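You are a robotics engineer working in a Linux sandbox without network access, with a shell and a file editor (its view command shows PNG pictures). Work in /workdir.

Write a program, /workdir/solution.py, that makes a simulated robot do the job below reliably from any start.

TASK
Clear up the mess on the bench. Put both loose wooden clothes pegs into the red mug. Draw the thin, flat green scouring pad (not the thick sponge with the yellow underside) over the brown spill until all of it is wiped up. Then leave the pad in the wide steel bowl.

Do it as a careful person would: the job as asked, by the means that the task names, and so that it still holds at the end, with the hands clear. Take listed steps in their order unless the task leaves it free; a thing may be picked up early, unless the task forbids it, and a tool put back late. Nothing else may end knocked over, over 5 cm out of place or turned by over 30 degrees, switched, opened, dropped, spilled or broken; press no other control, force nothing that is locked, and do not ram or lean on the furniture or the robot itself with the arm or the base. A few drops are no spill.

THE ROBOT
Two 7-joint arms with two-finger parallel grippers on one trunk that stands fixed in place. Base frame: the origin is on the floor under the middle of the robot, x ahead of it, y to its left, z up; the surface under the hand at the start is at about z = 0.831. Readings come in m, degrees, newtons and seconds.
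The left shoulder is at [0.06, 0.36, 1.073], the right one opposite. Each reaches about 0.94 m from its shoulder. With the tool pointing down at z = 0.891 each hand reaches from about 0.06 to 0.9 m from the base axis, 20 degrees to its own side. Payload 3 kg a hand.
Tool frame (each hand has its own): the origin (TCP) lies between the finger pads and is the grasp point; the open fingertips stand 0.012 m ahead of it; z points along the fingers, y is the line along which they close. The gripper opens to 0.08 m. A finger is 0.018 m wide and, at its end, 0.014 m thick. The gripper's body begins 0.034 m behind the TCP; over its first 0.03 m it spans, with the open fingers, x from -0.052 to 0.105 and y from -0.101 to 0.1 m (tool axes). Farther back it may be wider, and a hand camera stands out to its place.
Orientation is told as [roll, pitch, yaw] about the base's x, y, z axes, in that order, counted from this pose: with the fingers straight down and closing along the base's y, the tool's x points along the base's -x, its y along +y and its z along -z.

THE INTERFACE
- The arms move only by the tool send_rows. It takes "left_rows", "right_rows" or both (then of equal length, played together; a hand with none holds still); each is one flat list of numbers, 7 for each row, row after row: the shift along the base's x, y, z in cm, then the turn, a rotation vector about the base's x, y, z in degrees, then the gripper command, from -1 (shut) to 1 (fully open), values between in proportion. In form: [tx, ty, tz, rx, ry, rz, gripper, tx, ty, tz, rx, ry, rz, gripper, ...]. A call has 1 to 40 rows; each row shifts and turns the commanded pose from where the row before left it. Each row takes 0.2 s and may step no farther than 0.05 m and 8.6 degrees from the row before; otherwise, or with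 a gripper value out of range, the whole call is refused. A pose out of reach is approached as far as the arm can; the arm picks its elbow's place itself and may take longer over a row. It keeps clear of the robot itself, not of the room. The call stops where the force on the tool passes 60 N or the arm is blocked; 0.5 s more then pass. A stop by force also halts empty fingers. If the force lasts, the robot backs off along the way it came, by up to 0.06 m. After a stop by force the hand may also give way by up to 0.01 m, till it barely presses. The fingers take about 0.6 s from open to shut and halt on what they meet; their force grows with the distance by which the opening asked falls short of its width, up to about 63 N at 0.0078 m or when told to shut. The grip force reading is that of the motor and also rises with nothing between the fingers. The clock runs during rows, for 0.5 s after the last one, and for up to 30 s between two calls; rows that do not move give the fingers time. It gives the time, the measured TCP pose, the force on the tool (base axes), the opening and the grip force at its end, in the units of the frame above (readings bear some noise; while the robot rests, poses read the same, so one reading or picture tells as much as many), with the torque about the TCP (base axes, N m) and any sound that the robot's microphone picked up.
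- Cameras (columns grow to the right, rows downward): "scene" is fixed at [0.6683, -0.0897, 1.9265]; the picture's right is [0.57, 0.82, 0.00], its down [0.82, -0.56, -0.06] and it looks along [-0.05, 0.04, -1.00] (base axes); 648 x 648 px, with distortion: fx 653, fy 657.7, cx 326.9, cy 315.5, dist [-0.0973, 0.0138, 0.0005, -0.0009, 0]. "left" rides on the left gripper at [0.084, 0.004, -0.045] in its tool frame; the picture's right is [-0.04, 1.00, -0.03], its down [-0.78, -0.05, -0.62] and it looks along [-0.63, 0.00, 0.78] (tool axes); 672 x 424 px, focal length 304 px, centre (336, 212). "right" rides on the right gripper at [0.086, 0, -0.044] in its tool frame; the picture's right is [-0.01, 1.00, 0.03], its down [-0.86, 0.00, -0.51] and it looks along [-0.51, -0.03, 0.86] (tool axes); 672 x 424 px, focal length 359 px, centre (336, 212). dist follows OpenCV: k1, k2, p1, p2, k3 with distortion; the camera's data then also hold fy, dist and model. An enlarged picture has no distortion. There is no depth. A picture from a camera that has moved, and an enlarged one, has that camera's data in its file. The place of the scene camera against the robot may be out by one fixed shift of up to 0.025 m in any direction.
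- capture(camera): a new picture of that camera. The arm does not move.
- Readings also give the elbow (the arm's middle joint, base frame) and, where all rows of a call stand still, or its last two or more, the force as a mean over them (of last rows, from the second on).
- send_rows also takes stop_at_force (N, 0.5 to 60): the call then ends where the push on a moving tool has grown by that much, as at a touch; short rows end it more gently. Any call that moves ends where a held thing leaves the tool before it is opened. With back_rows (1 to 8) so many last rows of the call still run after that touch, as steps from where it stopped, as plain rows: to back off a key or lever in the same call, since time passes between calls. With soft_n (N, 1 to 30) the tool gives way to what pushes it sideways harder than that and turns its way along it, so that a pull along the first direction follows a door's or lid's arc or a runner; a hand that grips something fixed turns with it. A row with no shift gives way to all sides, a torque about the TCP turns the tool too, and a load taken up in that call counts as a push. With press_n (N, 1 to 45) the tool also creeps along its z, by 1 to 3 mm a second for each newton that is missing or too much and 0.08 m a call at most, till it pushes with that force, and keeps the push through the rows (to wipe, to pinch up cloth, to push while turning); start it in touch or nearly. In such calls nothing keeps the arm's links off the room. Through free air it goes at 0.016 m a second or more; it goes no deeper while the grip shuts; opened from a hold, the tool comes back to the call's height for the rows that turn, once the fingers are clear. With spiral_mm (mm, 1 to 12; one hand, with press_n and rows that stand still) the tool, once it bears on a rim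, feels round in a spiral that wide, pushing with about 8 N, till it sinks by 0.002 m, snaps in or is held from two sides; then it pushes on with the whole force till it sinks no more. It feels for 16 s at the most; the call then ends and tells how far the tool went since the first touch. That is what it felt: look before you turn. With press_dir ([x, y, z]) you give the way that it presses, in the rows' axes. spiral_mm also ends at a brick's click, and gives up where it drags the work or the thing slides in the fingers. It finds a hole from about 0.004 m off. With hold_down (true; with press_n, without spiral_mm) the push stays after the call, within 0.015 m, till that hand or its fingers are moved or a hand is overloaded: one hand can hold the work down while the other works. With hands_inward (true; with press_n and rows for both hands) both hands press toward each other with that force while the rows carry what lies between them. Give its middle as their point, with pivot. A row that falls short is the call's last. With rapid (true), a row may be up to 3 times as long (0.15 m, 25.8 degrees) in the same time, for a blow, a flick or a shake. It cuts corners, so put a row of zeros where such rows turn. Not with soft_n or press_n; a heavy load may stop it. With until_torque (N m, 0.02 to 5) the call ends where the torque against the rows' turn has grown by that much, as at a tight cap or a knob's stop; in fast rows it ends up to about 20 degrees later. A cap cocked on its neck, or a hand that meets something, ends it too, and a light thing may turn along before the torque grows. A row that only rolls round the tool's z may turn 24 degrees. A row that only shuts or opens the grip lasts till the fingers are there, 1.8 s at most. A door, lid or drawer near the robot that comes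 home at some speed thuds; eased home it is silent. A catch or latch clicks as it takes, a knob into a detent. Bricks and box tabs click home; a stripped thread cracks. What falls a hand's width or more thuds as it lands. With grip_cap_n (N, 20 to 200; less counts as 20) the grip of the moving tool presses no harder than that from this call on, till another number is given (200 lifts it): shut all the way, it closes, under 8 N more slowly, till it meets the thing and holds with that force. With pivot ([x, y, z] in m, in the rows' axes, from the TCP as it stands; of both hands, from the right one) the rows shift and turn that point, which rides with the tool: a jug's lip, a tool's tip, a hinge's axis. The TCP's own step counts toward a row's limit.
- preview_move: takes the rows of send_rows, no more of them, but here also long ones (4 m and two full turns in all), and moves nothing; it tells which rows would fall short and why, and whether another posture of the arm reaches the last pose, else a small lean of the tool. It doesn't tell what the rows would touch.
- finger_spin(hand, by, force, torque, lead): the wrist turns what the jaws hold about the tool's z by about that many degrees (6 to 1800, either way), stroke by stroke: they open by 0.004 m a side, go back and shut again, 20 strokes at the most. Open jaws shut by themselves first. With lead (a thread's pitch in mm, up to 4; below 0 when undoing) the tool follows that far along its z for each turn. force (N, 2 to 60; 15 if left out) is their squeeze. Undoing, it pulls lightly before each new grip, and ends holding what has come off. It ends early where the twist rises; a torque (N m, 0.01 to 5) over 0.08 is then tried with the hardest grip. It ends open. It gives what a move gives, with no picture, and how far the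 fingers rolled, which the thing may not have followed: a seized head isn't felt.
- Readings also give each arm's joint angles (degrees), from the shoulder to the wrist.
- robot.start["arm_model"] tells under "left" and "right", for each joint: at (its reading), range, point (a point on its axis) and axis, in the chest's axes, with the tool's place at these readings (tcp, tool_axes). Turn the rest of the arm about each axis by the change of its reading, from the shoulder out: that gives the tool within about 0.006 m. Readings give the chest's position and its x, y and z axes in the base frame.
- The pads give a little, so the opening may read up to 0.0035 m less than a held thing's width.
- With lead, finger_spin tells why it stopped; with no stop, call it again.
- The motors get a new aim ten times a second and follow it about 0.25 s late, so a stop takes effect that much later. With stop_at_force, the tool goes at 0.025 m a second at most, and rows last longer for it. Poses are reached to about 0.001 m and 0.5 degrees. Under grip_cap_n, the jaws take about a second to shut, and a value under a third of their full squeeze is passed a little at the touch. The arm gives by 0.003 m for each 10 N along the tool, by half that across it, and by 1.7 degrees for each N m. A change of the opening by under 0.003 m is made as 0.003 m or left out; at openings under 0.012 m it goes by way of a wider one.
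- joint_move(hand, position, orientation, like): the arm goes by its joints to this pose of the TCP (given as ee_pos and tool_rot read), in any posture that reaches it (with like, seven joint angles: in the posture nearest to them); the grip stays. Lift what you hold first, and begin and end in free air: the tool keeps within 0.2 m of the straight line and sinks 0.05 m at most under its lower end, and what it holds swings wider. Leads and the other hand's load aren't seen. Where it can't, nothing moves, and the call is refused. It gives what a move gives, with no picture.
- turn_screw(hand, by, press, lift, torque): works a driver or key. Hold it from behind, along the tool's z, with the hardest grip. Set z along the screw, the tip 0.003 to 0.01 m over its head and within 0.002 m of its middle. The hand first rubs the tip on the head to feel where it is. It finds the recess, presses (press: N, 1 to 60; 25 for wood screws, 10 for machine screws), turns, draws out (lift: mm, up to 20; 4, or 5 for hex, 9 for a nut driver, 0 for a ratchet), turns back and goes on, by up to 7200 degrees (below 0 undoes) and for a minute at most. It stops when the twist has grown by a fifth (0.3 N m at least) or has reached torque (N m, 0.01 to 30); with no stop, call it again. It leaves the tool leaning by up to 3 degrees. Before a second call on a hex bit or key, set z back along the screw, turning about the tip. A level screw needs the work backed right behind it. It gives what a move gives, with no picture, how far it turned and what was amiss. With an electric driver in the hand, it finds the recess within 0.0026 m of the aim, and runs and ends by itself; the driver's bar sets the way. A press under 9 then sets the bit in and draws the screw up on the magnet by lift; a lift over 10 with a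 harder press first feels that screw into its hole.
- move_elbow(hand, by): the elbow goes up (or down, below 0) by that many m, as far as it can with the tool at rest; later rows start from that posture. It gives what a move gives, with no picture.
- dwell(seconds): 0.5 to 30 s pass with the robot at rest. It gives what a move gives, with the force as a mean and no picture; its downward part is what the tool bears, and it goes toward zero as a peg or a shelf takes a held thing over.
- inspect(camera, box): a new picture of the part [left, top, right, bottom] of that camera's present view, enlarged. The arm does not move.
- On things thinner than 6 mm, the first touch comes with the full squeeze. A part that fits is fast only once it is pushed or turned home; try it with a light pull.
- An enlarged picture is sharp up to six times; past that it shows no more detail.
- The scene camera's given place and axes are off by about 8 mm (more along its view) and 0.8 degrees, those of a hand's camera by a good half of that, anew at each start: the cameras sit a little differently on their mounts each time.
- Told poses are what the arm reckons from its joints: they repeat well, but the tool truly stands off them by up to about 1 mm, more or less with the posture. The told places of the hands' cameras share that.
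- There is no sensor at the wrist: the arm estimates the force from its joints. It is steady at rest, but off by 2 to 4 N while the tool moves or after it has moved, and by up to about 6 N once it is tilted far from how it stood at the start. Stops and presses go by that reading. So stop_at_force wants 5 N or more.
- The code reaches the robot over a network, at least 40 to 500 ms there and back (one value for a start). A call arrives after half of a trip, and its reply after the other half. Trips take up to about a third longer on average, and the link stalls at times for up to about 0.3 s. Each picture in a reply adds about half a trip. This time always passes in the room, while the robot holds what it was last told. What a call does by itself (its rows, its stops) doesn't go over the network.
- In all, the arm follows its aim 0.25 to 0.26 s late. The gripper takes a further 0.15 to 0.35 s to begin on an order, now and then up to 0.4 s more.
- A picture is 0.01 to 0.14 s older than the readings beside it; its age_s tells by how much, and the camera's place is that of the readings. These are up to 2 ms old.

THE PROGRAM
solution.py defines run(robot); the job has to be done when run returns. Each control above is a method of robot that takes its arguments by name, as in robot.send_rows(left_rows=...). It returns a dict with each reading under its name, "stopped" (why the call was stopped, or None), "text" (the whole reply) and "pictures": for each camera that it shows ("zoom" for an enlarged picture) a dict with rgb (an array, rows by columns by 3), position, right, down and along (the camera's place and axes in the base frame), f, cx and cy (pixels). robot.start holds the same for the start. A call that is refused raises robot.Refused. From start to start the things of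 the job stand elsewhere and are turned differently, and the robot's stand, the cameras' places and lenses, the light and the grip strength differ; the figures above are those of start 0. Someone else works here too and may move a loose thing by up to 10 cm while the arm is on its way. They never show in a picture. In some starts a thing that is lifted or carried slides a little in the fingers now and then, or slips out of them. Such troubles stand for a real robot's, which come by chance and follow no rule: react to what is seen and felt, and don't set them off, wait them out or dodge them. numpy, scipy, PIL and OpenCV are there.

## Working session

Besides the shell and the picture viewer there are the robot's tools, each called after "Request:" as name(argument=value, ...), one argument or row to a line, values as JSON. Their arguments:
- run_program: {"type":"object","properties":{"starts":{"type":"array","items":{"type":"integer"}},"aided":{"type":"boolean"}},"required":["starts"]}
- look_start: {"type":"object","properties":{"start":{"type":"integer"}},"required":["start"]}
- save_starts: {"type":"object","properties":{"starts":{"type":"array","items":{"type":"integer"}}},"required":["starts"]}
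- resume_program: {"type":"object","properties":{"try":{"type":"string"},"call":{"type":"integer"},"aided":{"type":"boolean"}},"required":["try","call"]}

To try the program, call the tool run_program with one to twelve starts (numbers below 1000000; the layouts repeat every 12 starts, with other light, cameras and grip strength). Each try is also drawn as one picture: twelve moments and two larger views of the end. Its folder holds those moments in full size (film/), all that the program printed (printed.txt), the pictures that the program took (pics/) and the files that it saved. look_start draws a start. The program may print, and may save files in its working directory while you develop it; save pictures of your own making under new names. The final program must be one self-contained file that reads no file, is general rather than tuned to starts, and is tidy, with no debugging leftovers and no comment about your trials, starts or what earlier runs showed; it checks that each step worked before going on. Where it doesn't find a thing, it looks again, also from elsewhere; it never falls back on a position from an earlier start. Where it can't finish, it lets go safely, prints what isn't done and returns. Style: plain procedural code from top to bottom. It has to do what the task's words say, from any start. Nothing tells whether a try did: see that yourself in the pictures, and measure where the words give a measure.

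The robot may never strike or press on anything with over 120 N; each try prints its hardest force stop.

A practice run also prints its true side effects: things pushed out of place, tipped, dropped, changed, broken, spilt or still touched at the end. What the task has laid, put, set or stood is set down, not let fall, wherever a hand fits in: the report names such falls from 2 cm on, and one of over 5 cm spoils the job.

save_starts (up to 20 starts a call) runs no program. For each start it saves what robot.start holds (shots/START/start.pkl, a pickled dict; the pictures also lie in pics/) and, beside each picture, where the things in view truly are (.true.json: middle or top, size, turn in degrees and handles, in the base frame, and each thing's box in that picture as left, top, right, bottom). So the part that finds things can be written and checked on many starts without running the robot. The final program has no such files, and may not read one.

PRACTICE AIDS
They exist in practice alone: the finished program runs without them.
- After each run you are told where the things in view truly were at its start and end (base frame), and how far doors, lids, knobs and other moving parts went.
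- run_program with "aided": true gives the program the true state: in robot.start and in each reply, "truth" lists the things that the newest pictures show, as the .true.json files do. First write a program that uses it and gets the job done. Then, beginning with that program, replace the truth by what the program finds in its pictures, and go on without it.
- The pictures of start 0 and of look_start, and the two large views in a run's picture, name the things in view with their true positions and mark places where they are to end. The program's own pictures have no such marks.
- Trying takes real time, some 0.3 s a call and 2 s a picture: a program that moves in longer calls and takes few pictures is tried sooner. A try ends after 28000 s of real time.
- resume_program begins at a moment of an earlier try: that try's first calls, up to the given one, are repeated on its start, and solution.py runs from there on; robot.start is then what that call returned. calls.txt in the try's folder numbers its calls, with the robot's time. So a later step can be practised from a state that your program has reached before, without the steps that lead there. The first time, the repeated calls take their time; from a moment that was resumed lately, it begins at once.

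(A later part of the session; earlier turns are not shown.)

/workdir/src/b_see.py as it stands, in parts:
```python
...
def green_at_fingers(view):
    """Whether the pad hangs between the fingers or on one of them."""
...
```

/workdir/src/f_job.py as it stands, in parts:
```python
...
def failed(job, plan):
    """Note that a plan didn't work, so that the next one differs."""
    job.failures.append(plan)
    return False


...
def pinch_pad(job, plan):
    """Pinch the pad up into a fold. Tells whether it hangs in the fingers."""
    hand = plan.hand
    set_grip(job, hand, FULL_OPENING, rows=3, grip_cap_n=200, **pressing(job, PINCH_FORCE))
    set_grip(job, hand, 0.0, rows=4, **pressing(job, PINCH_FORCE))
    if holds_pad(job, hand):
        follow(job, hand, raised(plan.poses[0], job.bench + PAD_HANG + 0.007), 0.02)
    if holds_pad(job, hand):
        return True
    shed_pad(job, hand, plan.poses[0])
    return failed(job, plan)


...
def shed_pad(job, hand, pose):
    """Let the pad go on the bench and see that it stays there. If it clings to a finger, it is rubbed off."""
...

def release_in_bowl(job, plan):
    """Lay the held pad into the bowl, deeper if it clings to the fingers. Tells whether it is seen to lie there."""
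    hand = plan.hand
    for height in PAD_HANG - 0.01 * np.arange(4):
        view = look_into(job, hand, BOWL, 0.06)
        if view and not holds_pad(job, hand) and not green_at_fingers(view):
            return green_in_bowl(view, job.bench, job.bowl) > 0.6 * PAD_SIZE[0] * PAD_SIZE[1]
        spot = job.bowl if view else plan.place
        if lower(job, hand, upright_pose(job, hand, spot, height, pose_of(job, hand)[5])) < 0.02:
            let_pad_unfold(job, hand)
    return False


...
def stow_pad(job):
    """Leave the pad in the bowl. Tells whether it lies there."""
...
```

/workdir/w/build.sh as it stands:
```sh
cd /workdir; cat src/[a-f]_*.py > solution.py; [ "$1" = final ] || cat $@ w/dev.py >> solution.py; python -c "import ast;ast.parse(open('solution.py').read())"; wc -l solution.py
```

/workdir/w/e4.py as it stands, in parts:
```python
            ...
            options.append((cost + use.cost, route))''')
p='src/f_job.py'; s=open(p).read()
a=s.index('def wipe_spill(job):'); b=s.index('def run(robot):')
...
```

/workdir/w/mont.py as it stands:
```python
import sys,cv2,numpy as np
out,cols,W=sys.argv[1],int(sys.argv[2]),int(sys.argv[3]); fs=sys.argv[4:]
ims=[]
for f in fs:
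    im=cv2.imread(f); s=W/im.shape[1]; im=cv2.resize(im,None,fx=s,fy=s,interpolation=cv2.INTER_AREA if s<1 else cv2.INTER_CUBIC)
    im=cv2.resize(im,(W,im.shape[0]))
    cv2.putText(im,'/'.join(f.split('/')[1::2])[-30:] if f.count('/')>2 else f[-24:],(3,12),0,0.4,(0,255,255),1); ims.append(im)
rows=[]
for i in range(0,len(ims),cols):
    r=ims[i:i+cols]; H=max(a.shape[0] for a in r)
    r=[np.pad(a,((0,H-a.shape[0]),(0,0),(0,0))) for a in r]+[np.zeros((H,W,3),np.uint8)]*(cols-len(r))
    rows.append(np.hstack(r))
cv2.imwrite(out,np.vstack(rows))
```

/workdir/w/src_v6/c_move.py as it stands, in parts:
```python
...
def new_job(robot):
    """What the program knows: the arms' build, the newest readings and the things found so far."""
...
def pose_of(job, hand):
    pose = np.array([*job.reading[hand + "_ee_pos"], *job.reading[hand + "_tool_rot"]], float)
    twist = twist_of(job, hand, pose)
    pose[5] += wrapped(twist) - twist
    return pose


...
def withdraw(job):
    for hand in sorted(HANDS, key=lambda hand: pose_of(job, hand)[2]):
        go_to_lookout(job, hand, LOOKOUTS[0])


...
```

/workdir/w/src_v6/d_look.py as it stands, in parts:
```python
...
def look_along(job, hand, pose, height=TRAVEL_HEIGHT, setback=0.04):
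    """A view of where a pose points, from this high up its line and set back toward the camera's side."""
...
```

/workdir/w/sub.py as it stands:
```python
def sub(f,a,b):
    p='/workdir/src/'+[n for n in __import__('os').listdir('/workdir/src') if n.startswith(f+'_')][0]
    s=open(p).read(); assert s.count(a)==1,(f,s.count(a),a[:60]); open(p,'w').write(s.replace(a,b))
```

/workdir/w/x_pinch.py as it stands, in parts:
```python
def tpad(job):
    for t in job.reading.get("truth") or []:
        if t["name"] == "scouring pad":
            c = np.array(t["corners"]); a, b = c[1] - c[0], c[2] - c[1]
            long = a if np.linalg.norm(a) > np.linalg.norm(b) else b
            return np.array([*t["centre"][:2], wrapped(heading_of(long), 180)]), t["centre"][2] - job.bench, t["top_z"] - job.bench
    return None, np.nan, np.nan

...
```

Request:
resume_program(
  try="030_start96010",
  call=86,
  aided=true,
)

```text
start 96010: the program ran to its end; ended at 285 s after 38 calls; force stops 0; side effects: none; picture: runs/037_start96010/film.png
truly, at the start (base frame, m): clothes peg middle [0.639, 0.167, 0.836], turned -133.0 degrees; bath mug middle [0.6, 0.289, 0.889], turned -37.0 degrees; clothes peg middle [0.745, 0.143, 0.836], turned 84.0 degrees; scouring pad middle [0.642, -0.054, 0.835]; steel bowl middle [0.72, -0.288, 0.877], turned -178.0 degrees; soap box lid middle [0.581, 0.512, 0.845], turned 165.0 degrees; peg jaw middle [0.64, 0.16, 0.835], turned to -0.0 degrees (shut 0.0, open 14.0); bar of soap middle [0.804, 0.301, 0.847], turned -180.0 degrees; bar of soap middle [0.81, 0.249, 0.847], turned -175.0 degrees
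truly, at the end (base frame, m): clothes peg middle [0.63, 0.266, 0.84], turned -122.0 degrees; bath mug middle [0.6, 0.288, 0.889], turned -36.0 degrees; clothes peg middle [0.605, 0.278, 0.84], turned 81.0 degrees; scouring pad middle [0.719, -0.29, 0.874]; steel bowl middle [0.72, -0.288, 0.877], turned -178.0 degrees
truly, parts that move: peg jaw turns from 0 (shut) to 14 (open) degrees: -0 at the start, -0 to -0 on the way, -0 at the end; peg jaw turns from 0 (shut) to 14 (open) degrees: -0 at the start, -0 to -0 on the way, -0 at the end; peg jaw turns from 0 (shut) to 14 (open) degrees: -0 at the start, -0 to -0 on the way, -0 at the end; top bench chest drawer slides from 0 (shut) to 535 (open) mm: -0 at the start, -0 to -0 on the way, -0 at the end; right bench cupboard door turns from 0 (shut) to 108 (open) degrees: 0 at the start, 0 to 0 on the way, 0 at the end; second bench chest drawer slides from 0 (shut) to 535 (open) mm: 0 at the start, 0 to 0 on the way, 0 at the end; soap dispenser pump slides from 0 (shut) to 13 (open) mm: -0 at the start, -0 to -0 on the way, -0 at the end; third bench chest drawer slides from 0 (shut) to 535 (open) mm: 0 at the start, 0 to 0 on the way, 0 at the end
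(array([ 0.54      ,  0.028     , -5.47736873]), 0.0044999999999999485, 0.008499999999999952)
True (array([ 0.719     , -0.29      , -5.47736873]), 0.04349999999999998, 0.04849999999999999)
```

Request:
resume_program(
  try="030_start96010",
  call=84,
  aided=true,
)

```text
start 96010: the program ran to its end; ended at 252 s after 26 calls; force stops 0; side effects: none; picture: runs/038_start96010/film.png
truly, at the start (base frame, m): clothes peg middle [0.639, 0.167, 0.836], turned -133.0 degrees; bath mug middle [0.6, 0.289, 0.889], turned -37.0 degrees; clothes peg middle [0.745, 0.143, 0.836], turned 84.0 degrees; scouring pad middle [0.642, -0.054, 0.835]; steel bowl middle [0.72, -0.288, 0.877], turned -178.0 degrees; soap box lid middle [0.581, 0.512, 0.845], turned 165.0 degrees; peg jaw middle [0.64, 0.16, 0.835], turned to -0.0 degrees (shut 0.0, open 14.0); bar of soap middle [0.804, 0.301, 0.847], turned -180.0 degrees; bar of soap middle [0.81, 0.249, 0.847], turned -175.0 degrees
truly, at the end (base frame, m): clothes peg middle [0.63, 0.266, 0.84], turned -122.0 degrees; bath mug middle [0.6, 0.288, 0.889], turned -36.0 degrees; clothes peg middle [0.605, 0.278, 0.84], turned 81.0 degrees; scouring pad middle [0.721, -0.286, 0.874]; steel bowl middle [0.72, -0.288, 0.877], turned -178.0 degrees
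truly, parts that move: peg jaw turns from 0 (shut) to 14 (open) degrees: -0 at the start, -0 to -0 on the way, -0 at the end; peg jaw turns from 0 (shut) to 14 (open) degrees: -0 at the start, -0 to -0 on the way, -0 at the end; peg jaw turns from 0 (shut) to 14 (open) degrees: -0 at the start, -0 to -0 on the way, -0 at the end; top bench chest drawer slides from 0 (shut) to 535 (open) mm: -0 at the start, -0 to -0 on the way, -0 at the end; right bench cupboard door turns from 0 (shut) to 108 (open) degrees: 0 at the start, 0 to 0 on the way, 0 at the end; second bench chest drawer slides from 0 (shut) to 535 (open) mm: 0 at the start, 0 to 0 on the way, 0 at the end; soap dispenser pump slides from 0 (shut) to 13 (open) mm: -0 at the start, -0 to -0 on the way, -0 at the end; third bench chest drawer slides from 0 (shut) to 535 (open) mm: 0 at the start, 0 to 0 on the way, 0 at the end
(array([ 0.587     ,  0.013     , -6.64151914]), 0.0044999999999999485, 0.008499999999999952)
True (array([ 0.721     , -0.286     , -7.07637818]), 0.04349999999999998, 0.04749999999999999)
```

```bash
cd /workdir && for r in 037 038; do echo == $r; grep "green_\|plan_for\|pinch\|shed\|drag\|STOP" runs/${r}_start96010/log.txt | cut -c1-150; done
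```

```text
== 037
 green_at_fingers() -> False
shed_pad(right [0.592 0.008 0.851 0.000 0.000 80]) -> None
 plan_for_pad() -> <drag left c=1.96 o=0.040 off=0.000 turn=-0 [0.540 0.015 0.851 0.000 0.000 -5][0.660 0.015]>
 plan_for_pad() -> <drag left c=1.91 o=0.040 off=0.000 turn=0 [0.541 0.024 0.851 0.000 0.000 -6][0.621 0.024]>
  #12 l t=227.8 n=11 [0.542 0.022 0.851] [-0.1, -0.1, -5.2] F[0.2, 2.9, 4.4] w=0.04 g=0.1 j7=34.2 ['stop_at_force'] STOP stopped in row 11 (left hand)
 drag_pad() -> None
 plan_for_pad() -> <lift right c=0.46 o=0.080 off=0.000 turn=-90 [0.618 0.015 0.851 0.000 0.000 84]>
 plan_for_pad() -> <lift right c=0.09 o=0.080 off=0.000 turn=-90 [0.617 0.029 0.851 0.000 0.000 84]>
  #24 r t=253.6 n=11 [0.618 0.029 0.852] [-0.1, 0.1, 83.5] F[1.0, -2.0, 1.1] w=0.08 g=0.1 j7=-44.1 ['stop_at_force'] STOP stopped in row 10 (right han
 pinch_pad() -> True
  green_at_fingers() -> False
  green_in_bowl(0.8305 [0.720 -0.288 0.000]) -> 0.0152
== 038
 green_at_fingers() -> False
shed_pad(right [0.592 0.008 0.851 0.000 0.000 80]) -> None
 plan_for_pad() -> <lift right c=1.84 o=0.080 off=0.000 turn=-90 [0.588 -0.000 0.851 0.000 0.000 83]>
 plan_for_pad() -> <lift right c=1.48 o=0.080 off=0.000 turn=-90 [0.588 0.013 0.851 0.000 0.000 83]>
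  #12 r t=222.1 n=11 [0.589 0.015 0.851] [0.3, -0.2, 83.1] F[-0.3, -2.7, 1.6] w=0.0795 g=0.1 j7=-44.9 ['stop_at_force'] STOP stopped in row 10 (right 
 pinch_pad() -> True
  green_at_fingers() -> False
  green_in_bowl(0.8305 [0.720 -0.288 0.000]) -> 0.0152
```

```bash
cd /workdir && cat > w/x_free.py <<'EOF'

def run(robot):
    global let_pad_unfold
    robot.start.setdefault("arm_model", _MODEL)
    job = new_job(robot); job.bench = 0.8305; hand = "right"; job.opening["left"] = 0.04
    keep, let_pad_unfold = let_pad_unfold, lambda *a: None
    shed_pad(job, hand, np.array([0.5918, 0.0079, 0.8505, 0, 0, 80]))
    let_pad_unfold = keep
    print(tpad(job))
    print(stow_pad(job), tpad(job))
    withdraw(job)
EOF
sh w/build.sh w/x_model.py w/x_pinch.py w/x_free.py
```

```text
1360 solution.py
```

Request:
resume_program(
  try="030_start96010",
  call=86,
  aided=true,
)

```text
start 96010: the program ran to its end; ended at 319 s after 51 calls; force stops 0; side effects: none; picture: runs/039_start96010/film.png
truly, at the start (base frame, m): clothes peg middle [0.639, 0.167, 0.836], turned -133.0 degrees; bath mug middle [0.6, 0.289, 0.889], turned -37.0 degrees; clothes peg middle [0.745, 0.143, 0.836], turned 84.0 degrees; scouring pad middle [0.642, -0.054, 0.835]; steel bowl middle [0.72, -0.288, 0.877], turned -178.0 degrees; soap box lid middle [0.581, 0.512, 0.845], turned 165.0 degrees; peg jaw middle [0.64, 0.16, 0.835], turned to -0.0 degrees (shut 0.0, open 14.0); bar of soap middle [0.804, 0.301, 0.847], turned -180.0 degrees; bar of soap middle [0.81, 0.249, 0.847], turned -175.0 degrees
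truly, at the end (base frame, m): clothes peg middle [0.63, 0.266, 0.84], turned -122.0 degrees; bath mug middle [0.6, 0.288, 0.889], turned -36.0 degrees; clothes peg middle [0.605, 0.278, 0.84], turned 81.0 degrees; scouring pad middle [0.729, -0.286, 0.874]; steel bowl middle [0.72, -0.288, 0.877], turned -178.0 degrees
truly, parts that move: peg jaw turns from 0 (shut) to 14 (open) degrees: -0 at the start, -0 to -0 on the way, -0 at the end; peg jaw turns from 0 (shut) to 14 (open) degrees: -0 at the start, -0 to -0 on the way, -0 at the end; peg jaw turns from 0 (shut) to 14 (open) degrees: -0 at the start, -0 to -0 on the way, -0 at the end; top bench chest drawer slides from 0 (shut) to 535 (open) mm: -0 at the start, -0 to -0 on the way, -0 at the end; right bench cupboard door turns from 0 (shut) to 108 (open) degrees: 0 at the start, 0 to 0 on the way, 0 at the end; second bench chest drawer slides from 0 (shut) to 535 (open) mm: 0 at the start, 0 to 0 on the way, 0 at the end; soap dispenser pump slides from 0 (shut) to 13 (open) mm: -0 at the start, -0 to -0 on the way, -0 at the end; third bench chest drawer slides from 0 (shut) to 535 (open) mm: 0 at the start, 0 to 0 on the way, 0 at the end
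(array([ 5.59000000e-01,  1.00000000e-02, -1.54612177e+01]), 0.0044999999999999485, 0.009499999999999953)
True (array([  0.729,  -0.286, -15.838]), 0.04349999999999998, 0.04849999999999999)
```

```bash
cd /workdir && for r in 039; do echo == $r; grep "green_\|plan_for\|pinch\|shed\|drag\|STOP" runs/${r}_start96010/log.txt | cut -c1-150; done; sh w/build.sh final; cp -r src w/src_v7; diff w/final_v6.py solution.py
```

```text
== 039
 green_at_fingers() -> True
 green_at_fingers() -> True
 green_at_fingers() -> True
 green_at_fingers() -> True
shed_pad(right [0.592 0.008 0.851 0.000 0.000 80]) -> None
 plan_for_pad() -> <lift right c=3.91 o=0.080 off=0.000 turn=-90 [0.559 -0.000 0.851 0.000 0.000 74]>
 plan_for_pad() -> <lift right c=3.61 o=0.080 off=0.000 turn=-90 [0.559 0.014 0.851 0.000 0.000 73]>
  #37 r t=289.3 n=11 [0.559 0.014 0.851] [0.2, -0.2, 73.3] F[2.1, -1.7, 3.5] w=0.08 g=0.2 j7=-34.0 ['stop_at_force'] STOP stopped in row 11 (right han
 pinch_pad() -> True
  green_at_fingers() -> False
  green_in_bowl(0.8305 [0.720 -0.288 0.000]) -> 0.0152
1212 solution.py
182c182
<     view = dict(picture, tones=tones_of(picture["rgb"]))
---
>     view = dict(picture, tones=tones_of(picture["rgb"]), pose=pose, opening=opening)
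410,414c410,415
< def green_between_fingers(view, pose):
<     """Whether the pad hangs in the hand."""
<     spots = np.array([(x, y, 0.02) for x in (0, 0.015, 0.03) for y in (-0.008, 0, 0.008)])
<     pixels = pixels_of(view, pose[:3] + spots @ tool_axes(pose).T).astype(np.float32)
<     return is_green(cv2.remap(view["tones"], pixels[None], None, cv2.INTER_LINEAR)).mean() > 0.4
---
> def green_at_fingers(view):
>     """Whether the pad hangs between the fingers or on one of them."""
>     patch = np.array(list(product((0.005, 0.02, 0.035), (-0.016, 0, 0.016), [0.02])))
>     spots = patch + np.outer((-0.5, 0, 0.5), (0, view["opening"], 0))[:, None]
>     pixels = pixels_of(view, view["pose"][:3] + spots @ tool_axes(view["pose"]).T).astype(np.float32)
>     return is_green(cv2.remap(view["tones"], pixels, None, cv2.INTER_LINEAR)).mean(1).max() > 0.5
815a817
>     """A pinch along the pad's long side, well in from the edge and within reach of the bowl."""
818c820,821
<                      hand_costs=[0 if reaches(job, hand, BOWL) else np.inf for hand in HANDS])
---
>                      16 * shortfall(max(gaps.edge[cell_of(pad)], 0), 0.16),
>                      [0 if reaches(job, hand, BOWL) else np.inf for hand in HANDS])
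1022c1025
<     return job.opening[hand] == 0 and job.reading[hand + "_width"] > 0.0012
---
>     return job.opening[hand] == 0 and job.reading[hand + "_width"] > 0.002
1030c1033,1034
<     follow(job, hand, raised(plan.poses[0], job.bench + PAD_HANG + 0.007), 0.02)
---
>     if holds_pad(job, hand):
>         follow(job, hand, raised(plan.poses[0], job.bench + PAD_HANG + 0.007), 0.02)
1033c1037
<     let_pad_unfold(job, hand)
---
>     shed_pad(job, hand, plan.poses[0])
1041a1046,1056
> def shed_pad(job, hand, pose):
>     """Let the pad go on the bench and see that it stays there. If it clings to a finger, it is rubbed off."""
>     let_pad_unfold(job, hand)
>     stroke = np.array([*0.02 * direction(pose[5]), 0, 0, 0, 0])
>     for _ in range(4):
>         if not green_at_fingers(look_along(job, hand, pose)):
>             break
>         lower(job, hand, pose)
>         follow(job, hand, [pose + stroke, pose - stroke, pose], 0.005, stop_at_force=9)
> 
> 
1047c1062
<         if view and not holds_pad(job, hand) and not green_between_fingers(view, pose_of(job, hand)):
---
>         if view and not holds_pad(job, hand) and not green_at_fingers(view):
```

```bash
cd /workdir && python w/mont.py w/m.png 3 448 $(ls runs/039_start96010/pics/*right.png | head -6); head -16 runs/039_start96010/log.txt | cut -c1-170
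```

```text
 #1 r t=202.7 n=6 [0.585 -0.032 1.010] [0.3, 0.0, 79.9] F[3.0, 0.7, 0.0] w=0.08 g=0.1 j7=-46.5  
 @2 capture {'camera': 'right'}
 green_at_fingers() -> True
  #3 r t=204.5 n=3 [0.592 0.008 1.011] [-0.1, 0.1, 80.0] F[0.7, -3.3, 0.3] w=0.08 g=0.1 j7=-43.0  
  #4 r t=205.7 n=2 [0.592 0.008 0.984] [-0.1, 0.0, 80.0] F[-0.1, -0.8, -0.1] w=0.08 g=0.0 j7=-42.8  
  #5 r t=211.1 n=23 [0.592 0.008 0.871] [-0.1, 0.0, 80.0] F[1.2, -2.3, 1.3] w=0.08 g=0.1 j7=-41.4 ['stop_at_force'] 
  #6 r t=213.2 n=7 [0.592 0.008 0.851] [0.0, 0.0, 80.0] F[3.3, -1.4, 5.9] w=0.08 g=0.0 j7=-41.3 ['stop_at_force'] 
 lower(right [0.592 0.008 0.851 0.000 0.000 80]) -> 0.0006
 #7 r t=217.2 n=16 [0.592 0.007 0.850] [0.1, 0.1, 80.1] F[1.3, -4.3, 2.1] w=0.08 g=0.0 j7=-42.0 ['stop_at_force'] 
 #8 r t=219.4 n=7 [0.585 -0.031 1.010] [-0.1, -0.1, 79.9] F[1.2, 0.3, -1.7] w=0.08 g=0.1 j7=-46.1  
 @9 capture {'camera': 'right'}
 green_at_fingers() -> True
  #10 r t=221.2 n=3 [0.592 0.008 1.011] [-0.1, 0.2, 80.0] F[-1.1, -3.0, -1.7] w=0.08 g=0.0 j7=-42.9  
  #11 r t=222.4 n=2 [0.592 0.008 0.984] [0.0, -0.4, 79.9] F[1.9, -2.3, -1.6] w=0.08 g=0.0 j7=-43.0  
  #12 r t=227.7 n=23 [0.592 0.008 0.871] [0.0, 0.1, 79.9] F[0.4, -2.1, -1.3] w=0.08 g=0.1 j7=-41.4 ['stop_at_force'] 
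  #13 r t=229.9 n=7 [0.592 0.008 0.851] [0.0, 0.1, 80.0] F[2.4, -1.7, 3.7] w=0.08 g=0.1 j7=-41.2 ['stop_at_force'] 
```

View /workdir/w/m.png

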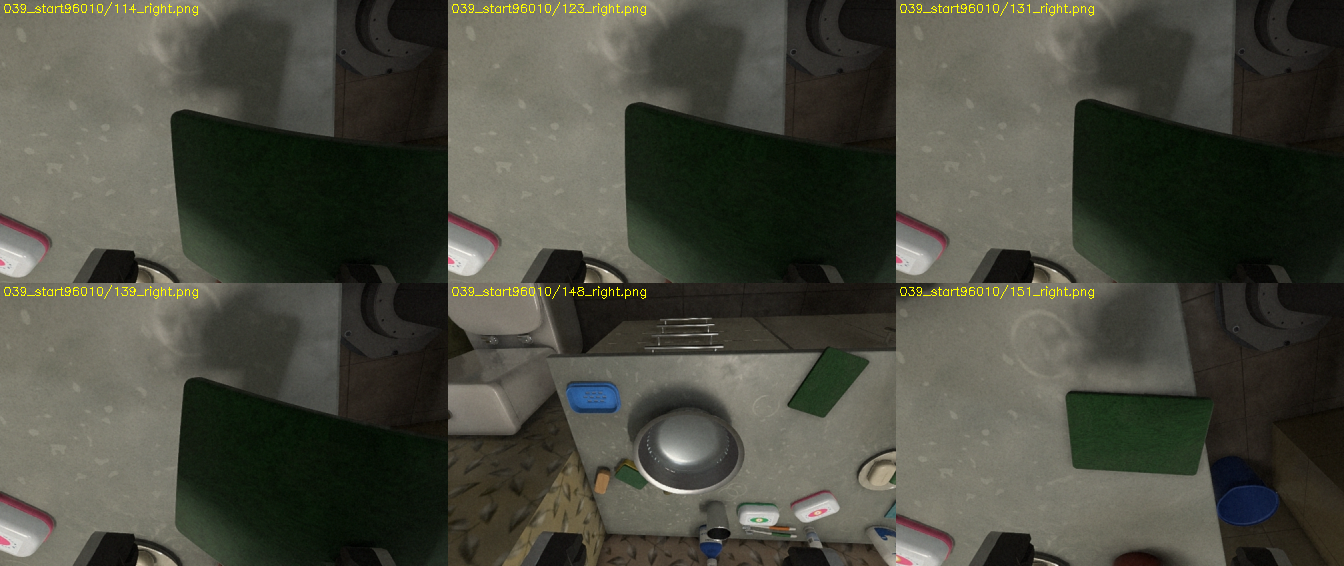

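```bash
cd /workdir && python - <<'EOF'
import sys; sys.path.insert(0,'w')
from sub import sub
s=open('src/f_job.py').read()
a=s.index('def shed_pad'); b=s.index('def release_in_bowl')
open('src/f_job.py','w').write(s[:a]+s[b:])
sub('f','''    shed_pad(job, hand, plan.poses[0])
    return failed(job, plan)
''','''    let_pad_unfold(job, hand)
    return green_at_fingers(look_along(job, hand, plan.poses[0])) or failed(job, plan)
''')
sub('f','''"""Pinch the pad up into a fold. Tells whether it hangs in the fingers."""''','''"""Pinch the pad up into a fold; a shallow one is let go at once. Tells whether the pad hangs on the hand."""''')
EOF
cat > w/x_free.py <<'EOF'

def run(robot):
    import time
    robot.start.setdefault("arm_model", _MODEL)
    job = new_job(robot); job.bench = 0.8305; hand = "right"
    job.bowl = np.array([0.715, -0.29, 0]); job.mug = np.array([0.62, 0.27, 144])
    if robot.start["right_width"] < 0.01: job.opening[hand] = 0.0
    p = pose_of(job, hand); p[5] -= 35
    print(green_at_fingers(look_along(job, hand, p)))
    plan = SimpleNamespace(hand=hand, place=np.array([0.6, 0.01, -10]))
    print(release_in_bowl(job, plan), tpad(job))
EOF
sh w/build.sh w/x_model.py w/x_pinch.py w/x_free.py
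```

```text
1349 solution.py
```

Request:
resume_program(
  try="030_start96010",
  call=86,
  aided=true,
)

```text
start 96010: the program ran to its end; ended at 224 s after 11 calls; force stops 0; side effects: none; picture: runs/040_start96010/film.png
truly, at the start (base frame, m): clothes peg middle [0.639, 0.167, 0.836], turned -133.0 degrees; bath mug middle [0.6, 0.289, 0.889], turned -37.0 degrees; clothes peg middle [0.745, 0.143, 0.836], turned 84.0 degrees; scouring pad middle [0.642, -0.054, 0.835]; steel bowl middle [0.72, -0.288, 0.877], turned -178.0 degrees; soap box lid middle [0.581, 0.512, 0.845], turned 165.0 degrees; peg jaw middle [0.64, 0.16, 0.835], turned to -0.0 degrees (shut 0.0, open 14.0); bar of soap middle [0.804, 0.301, 0.847], turned -180.0 degrees; bar of soap middle [0.81, 0.249, 0.847], turned -175.0 degrees
truly, at the end (base frame, m): clothes peg middle [0.63, 0.266, 0.84], turned -122.0 degrees; bath mug middle [0.6, 0.288, 0.889], turned -36.0 degrees; clothes peg middle [0.605, 0.278, 0.84], turned 81.0 degrees; scouring pad middle [0.72, -0.29, 0.874]; steel bowl middle [0.72, -0.288, 0.877], turned -178.0 degrees; soap box middle [0.61, -0.523, 0.842], turned -88.0 degrees; sponge middle [0.865, -0.447, 0.847]; khaki wiping cloth middle [0.878, -0.304, 0.803], its own corners [[0.84, -0.224, 0.716], [0.867, -0.347, 0.704], [0.905, -0.392, 0.831], [0.904, -0.261, 0.831]], 18% lying open; nail brush middle [0.896, -0.545, 0.848], turned 160.0 degrees; top bench chest drawer middle [0.786, -0.296, 0.717], slid to -0.0 (shut 0.0, open 0.535); steel tumbler middle [1.015, -0.18, 0.881], turned -178.0 degrees
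truly, parts that move: peg jaw turns from 0 (shut) to 14 (open) degrees: -0 at the start, -0 to -0 on the way, -0 at the end; peg jaw turns from 0 (shut) to 14 (open) degrees: -0 at the start, -0 to -0 on the way, -0 at the end; peg jaw turns from 0 (shut) to 14 (open) degrees: -0 at the start, -0 to -0 on the way, -0 at the end; top bench chest drawer slides from 0 (shut) to 535 (open) mm: -0 at the start, -0 to -0 on the way, -0 at the end; second bench chest drawer slides from 0 (shut) to 535 (open) mm: 0 at the start, 0 to 0 on the way, 0 at the end; soap dispenser pump slides from 0 (shut) to 13 (open) mm: -0 at the start, -0 to -0 on the way, -0 at the end; third bench chest drawer slides from 0 (shut) to 535 (open) mm: 0 at the start, 0 to 0 on the way, 0 at the end
True
True (array([  0.72      ,  -0.29      , -50.54531731]), 0.04349999999999998, 0.04849999999999999)
```

Request:
resume_program(
  try="030_start96010",
  call=85,
  aided=true,
)

```text
start 96010: the program ran to its end; ended at 224 s after 13 calls; force stops 0; side effects: none; picture: runs/041_start96010/film.png
truly, at the start (base frame, m): clothes peg middle [0.639, 0.167, 0.836], turned -133.0 degrees; bath mug middle [0.6, 0.289, 0.889], turned -37.0 degrees; clothes peg middle [0.745, 0.143, 0.836], turned 84.0 degrees; scouring pad middle [0.642, -0.054, 0.835]; steel bowl middle [0.72, -0.288, 0.877], turned -178.0 degrees; soap box lid middle [0.581, 0.512, 0.845], turned 165.0 degrees; peg jaw middle [0.64, 0.16, 0.835], turned to -0.0 degrees (shut 0.0, open 14.0); bar of soap middle [0.804, 0.301, 0.847], turned -180.0 degrees; bar of soap middle [0.81, 0.249, 0.847], turned -175.0 degrees
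truly, at the end (base frame, m): clothes peg middle [0.63, 0.266, 0.84], turned -122.0 degrees; bath mug middle [0.6, 0.288, 0.889], turned -36.0 degrees; clothes peg middle [0.605, 0.278, 0.84], turned 81.0 degrees; scouring pad middle [0.618, 0.003, 0.835]; steel bowl middle [0.72, -0.288, 0.877], turned -178.0 degrees; soap box middle [0.61, -0.523, 0.842], turned -88.0 degrees; sponge middle [0.865, -0.447, 0.847]; khaki wiping cloth middle [0.878, -0.304, 0.803], its own corners [[0.84, -0.224, 0.716], [0.867, -0.347, 0.704], [0.905, -0.392, 0.831], [0.904, -0.261, 0.831]], 18% lying open; top bench chest drawer middle [0.786, -0.296, 0.717], slid to -0.0 (shut 0.0, open 0.535); nail brush middle [0.896, -0.545, 0.848], turned 160.0 degrees; steel tumbler middle [1.015, -0.18, 0.881], turned -178.0 degrees
truly, parts that move: peg jaw turns from 0 (shut) to 14 (open) degrees: -0 at the start, -0 to -0 on the way, -0 at the end; peg jaw turns from 0 (shut) to 14 (open) degrees: -0 at the start, -0 to -0 on the way, -0 at the end; peg jaw turns from 0 (shut) to 14 (open) degrees: -0 at the start, -0 to -0 on the way, -0 at the end; top bench chest drawer slides from 0 (shut) to 535 (open) mm: -0 at the start, -0 to -0 on the way, -0 at the end
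True
False (array([ 6.18000000e-01,  3.00000000e-03, -4.66683374e+01]), 0.0044999999999999485, 0.008499999999999952)
```

```bash
cd /workdir && for r in 040 041; do echo == $r; grep "green_\|find_bowl\|lower\|STOP" runs/${r}_start96010/log.txt | cut -c1-150; done
```

```text
== 040
green_at_fingers() -> True
  find_bowl(0.8305) -> ([0.716 -0.298],0.5675654)
 green_at_fingers() -> True
 lower(right [0.716 -0.298 0.891 0.000 0.000 45]) -> -0.0003
  find_bowl(0.8305) -> ([0.724 -0.286],0.96757233)
 green_at_fingers() -> False
 green_in_bowl(0.8305 [0.724 -0.286 0.000]) -> 0.0151
== 041
green_at_fingers() -> True
  find_bowl(0.8305) -> ([0.716 -0.296],0.36361402)
  find_bowl(0.8305) -> ([0.686 -0.334],0.35856807)
 lower(right [0.600 0.010 0.891 0.000 0.000 45]) -> 0.0000
  find_bowl(0.8305) -> ([0.724 -0.286],0.9638988)
 green_at_fingers() -> False
 green_in_bowl(0.8305 [0.724 -0.286 0.000]) -> 0.0000
```

```bash
cd /workdir && sh w/build.sh final; rm -rf w/src_v7; cp -r src w/src_v7; cp solution.py w/final_v7.py; md5sum solution.py; awk 'length>120' solution.py; python - <<'EOF'
import ast,re
s=open('/workdir/solution.py').read(); t=ast.parse(s)
names=[n.name for n in t.body if isinstance(n,ast.FunctionDef)]
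print([n for n in names if len(re.findall(r'\b'+n+r'\b',s))<2])
import builtins
defined={n.id for n in ast.walk(t) if isinstance(n,ast.Name) and isinstance(n.ctx,ast.Store)}|set(names)|{a.arg for a in ast.walk(t) if isinstance(a,ast.arg)}|set(dir(builtins))
print({n.id for n in ast.walk(t) if isinstance(n,ast.Name)}-defined)
EOF
sed -n '/^def holds_pad/,/^def let_go/p' solution.py
```

```text
1201 solution.py
56d74a0b57145fb60f8f69bf940d1a25  solution.py
[]
{'product', 'ndimage', 'np', 'Rotation', 'refusal', 'cv2', 'SimpleNamespace'}
def holds_pad(job, hand):
    return job.opening[hand] == 0 and job.reading[hand + "_width"] > 0.002


def pinch_pad(job, plan):
    """Pinch the pad up into a fold; a shallow one is let go at once. Tells whether the pad hangs on the hand."""
    hand = plan.hand
    set_grip(job, hand, FULL_OPENING, rows=3, grip_cap_n=200, **pressing(job, PINCH_FORCE))
    set_grip(job, hand, 0.0, rows=4, **pressing(job, PINCH_FORCE))
    if holds_pad(job, hand):
        follow(job, hand, raised(plan.poses[0], job.bench + PAD_HANG + 0.007), 0.02)
    if holds_pad(job, hand):
        return True
    let_pad_unfold(job, hand)
    return green_at_fingers(look_along(job, hand, plan.poses[0])) or failed(job, plan)


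def let_pad_unfold(job, hand):
    job.opening[hand] = FULL_OPENING
    send(job, hand, np.zeros((8, 6)), np.linspace(0.012, FULL_OPENING, 8))


def release_in_bowl(job, plan):
    """Lay the held pad into the bowl, deeper if it clings to the fingers. Tells whether it is seen to lie there."""
    hand = plan.hand
    for height in PAD_HANG - 0.01 * np.arange(4):
        view = look_into(job, hand, BOWL, 0.06)
        if view and not holds_pad(job, hand) and not green_at_fingers(view):
            return green_in_bowl(view, job.bench, job.bowl) > 0.6 * PAD_SIZE[0] * PAD_SIZE[1]
        spot = job.bowl if view else plan.place
        if lower(job, hand, upright_pose(job, hand, spot, height, pose_of(job, hand)[5])) < 0.02:
            let_pad_unfold(job, hand)
    return False


def let_go(job):
```

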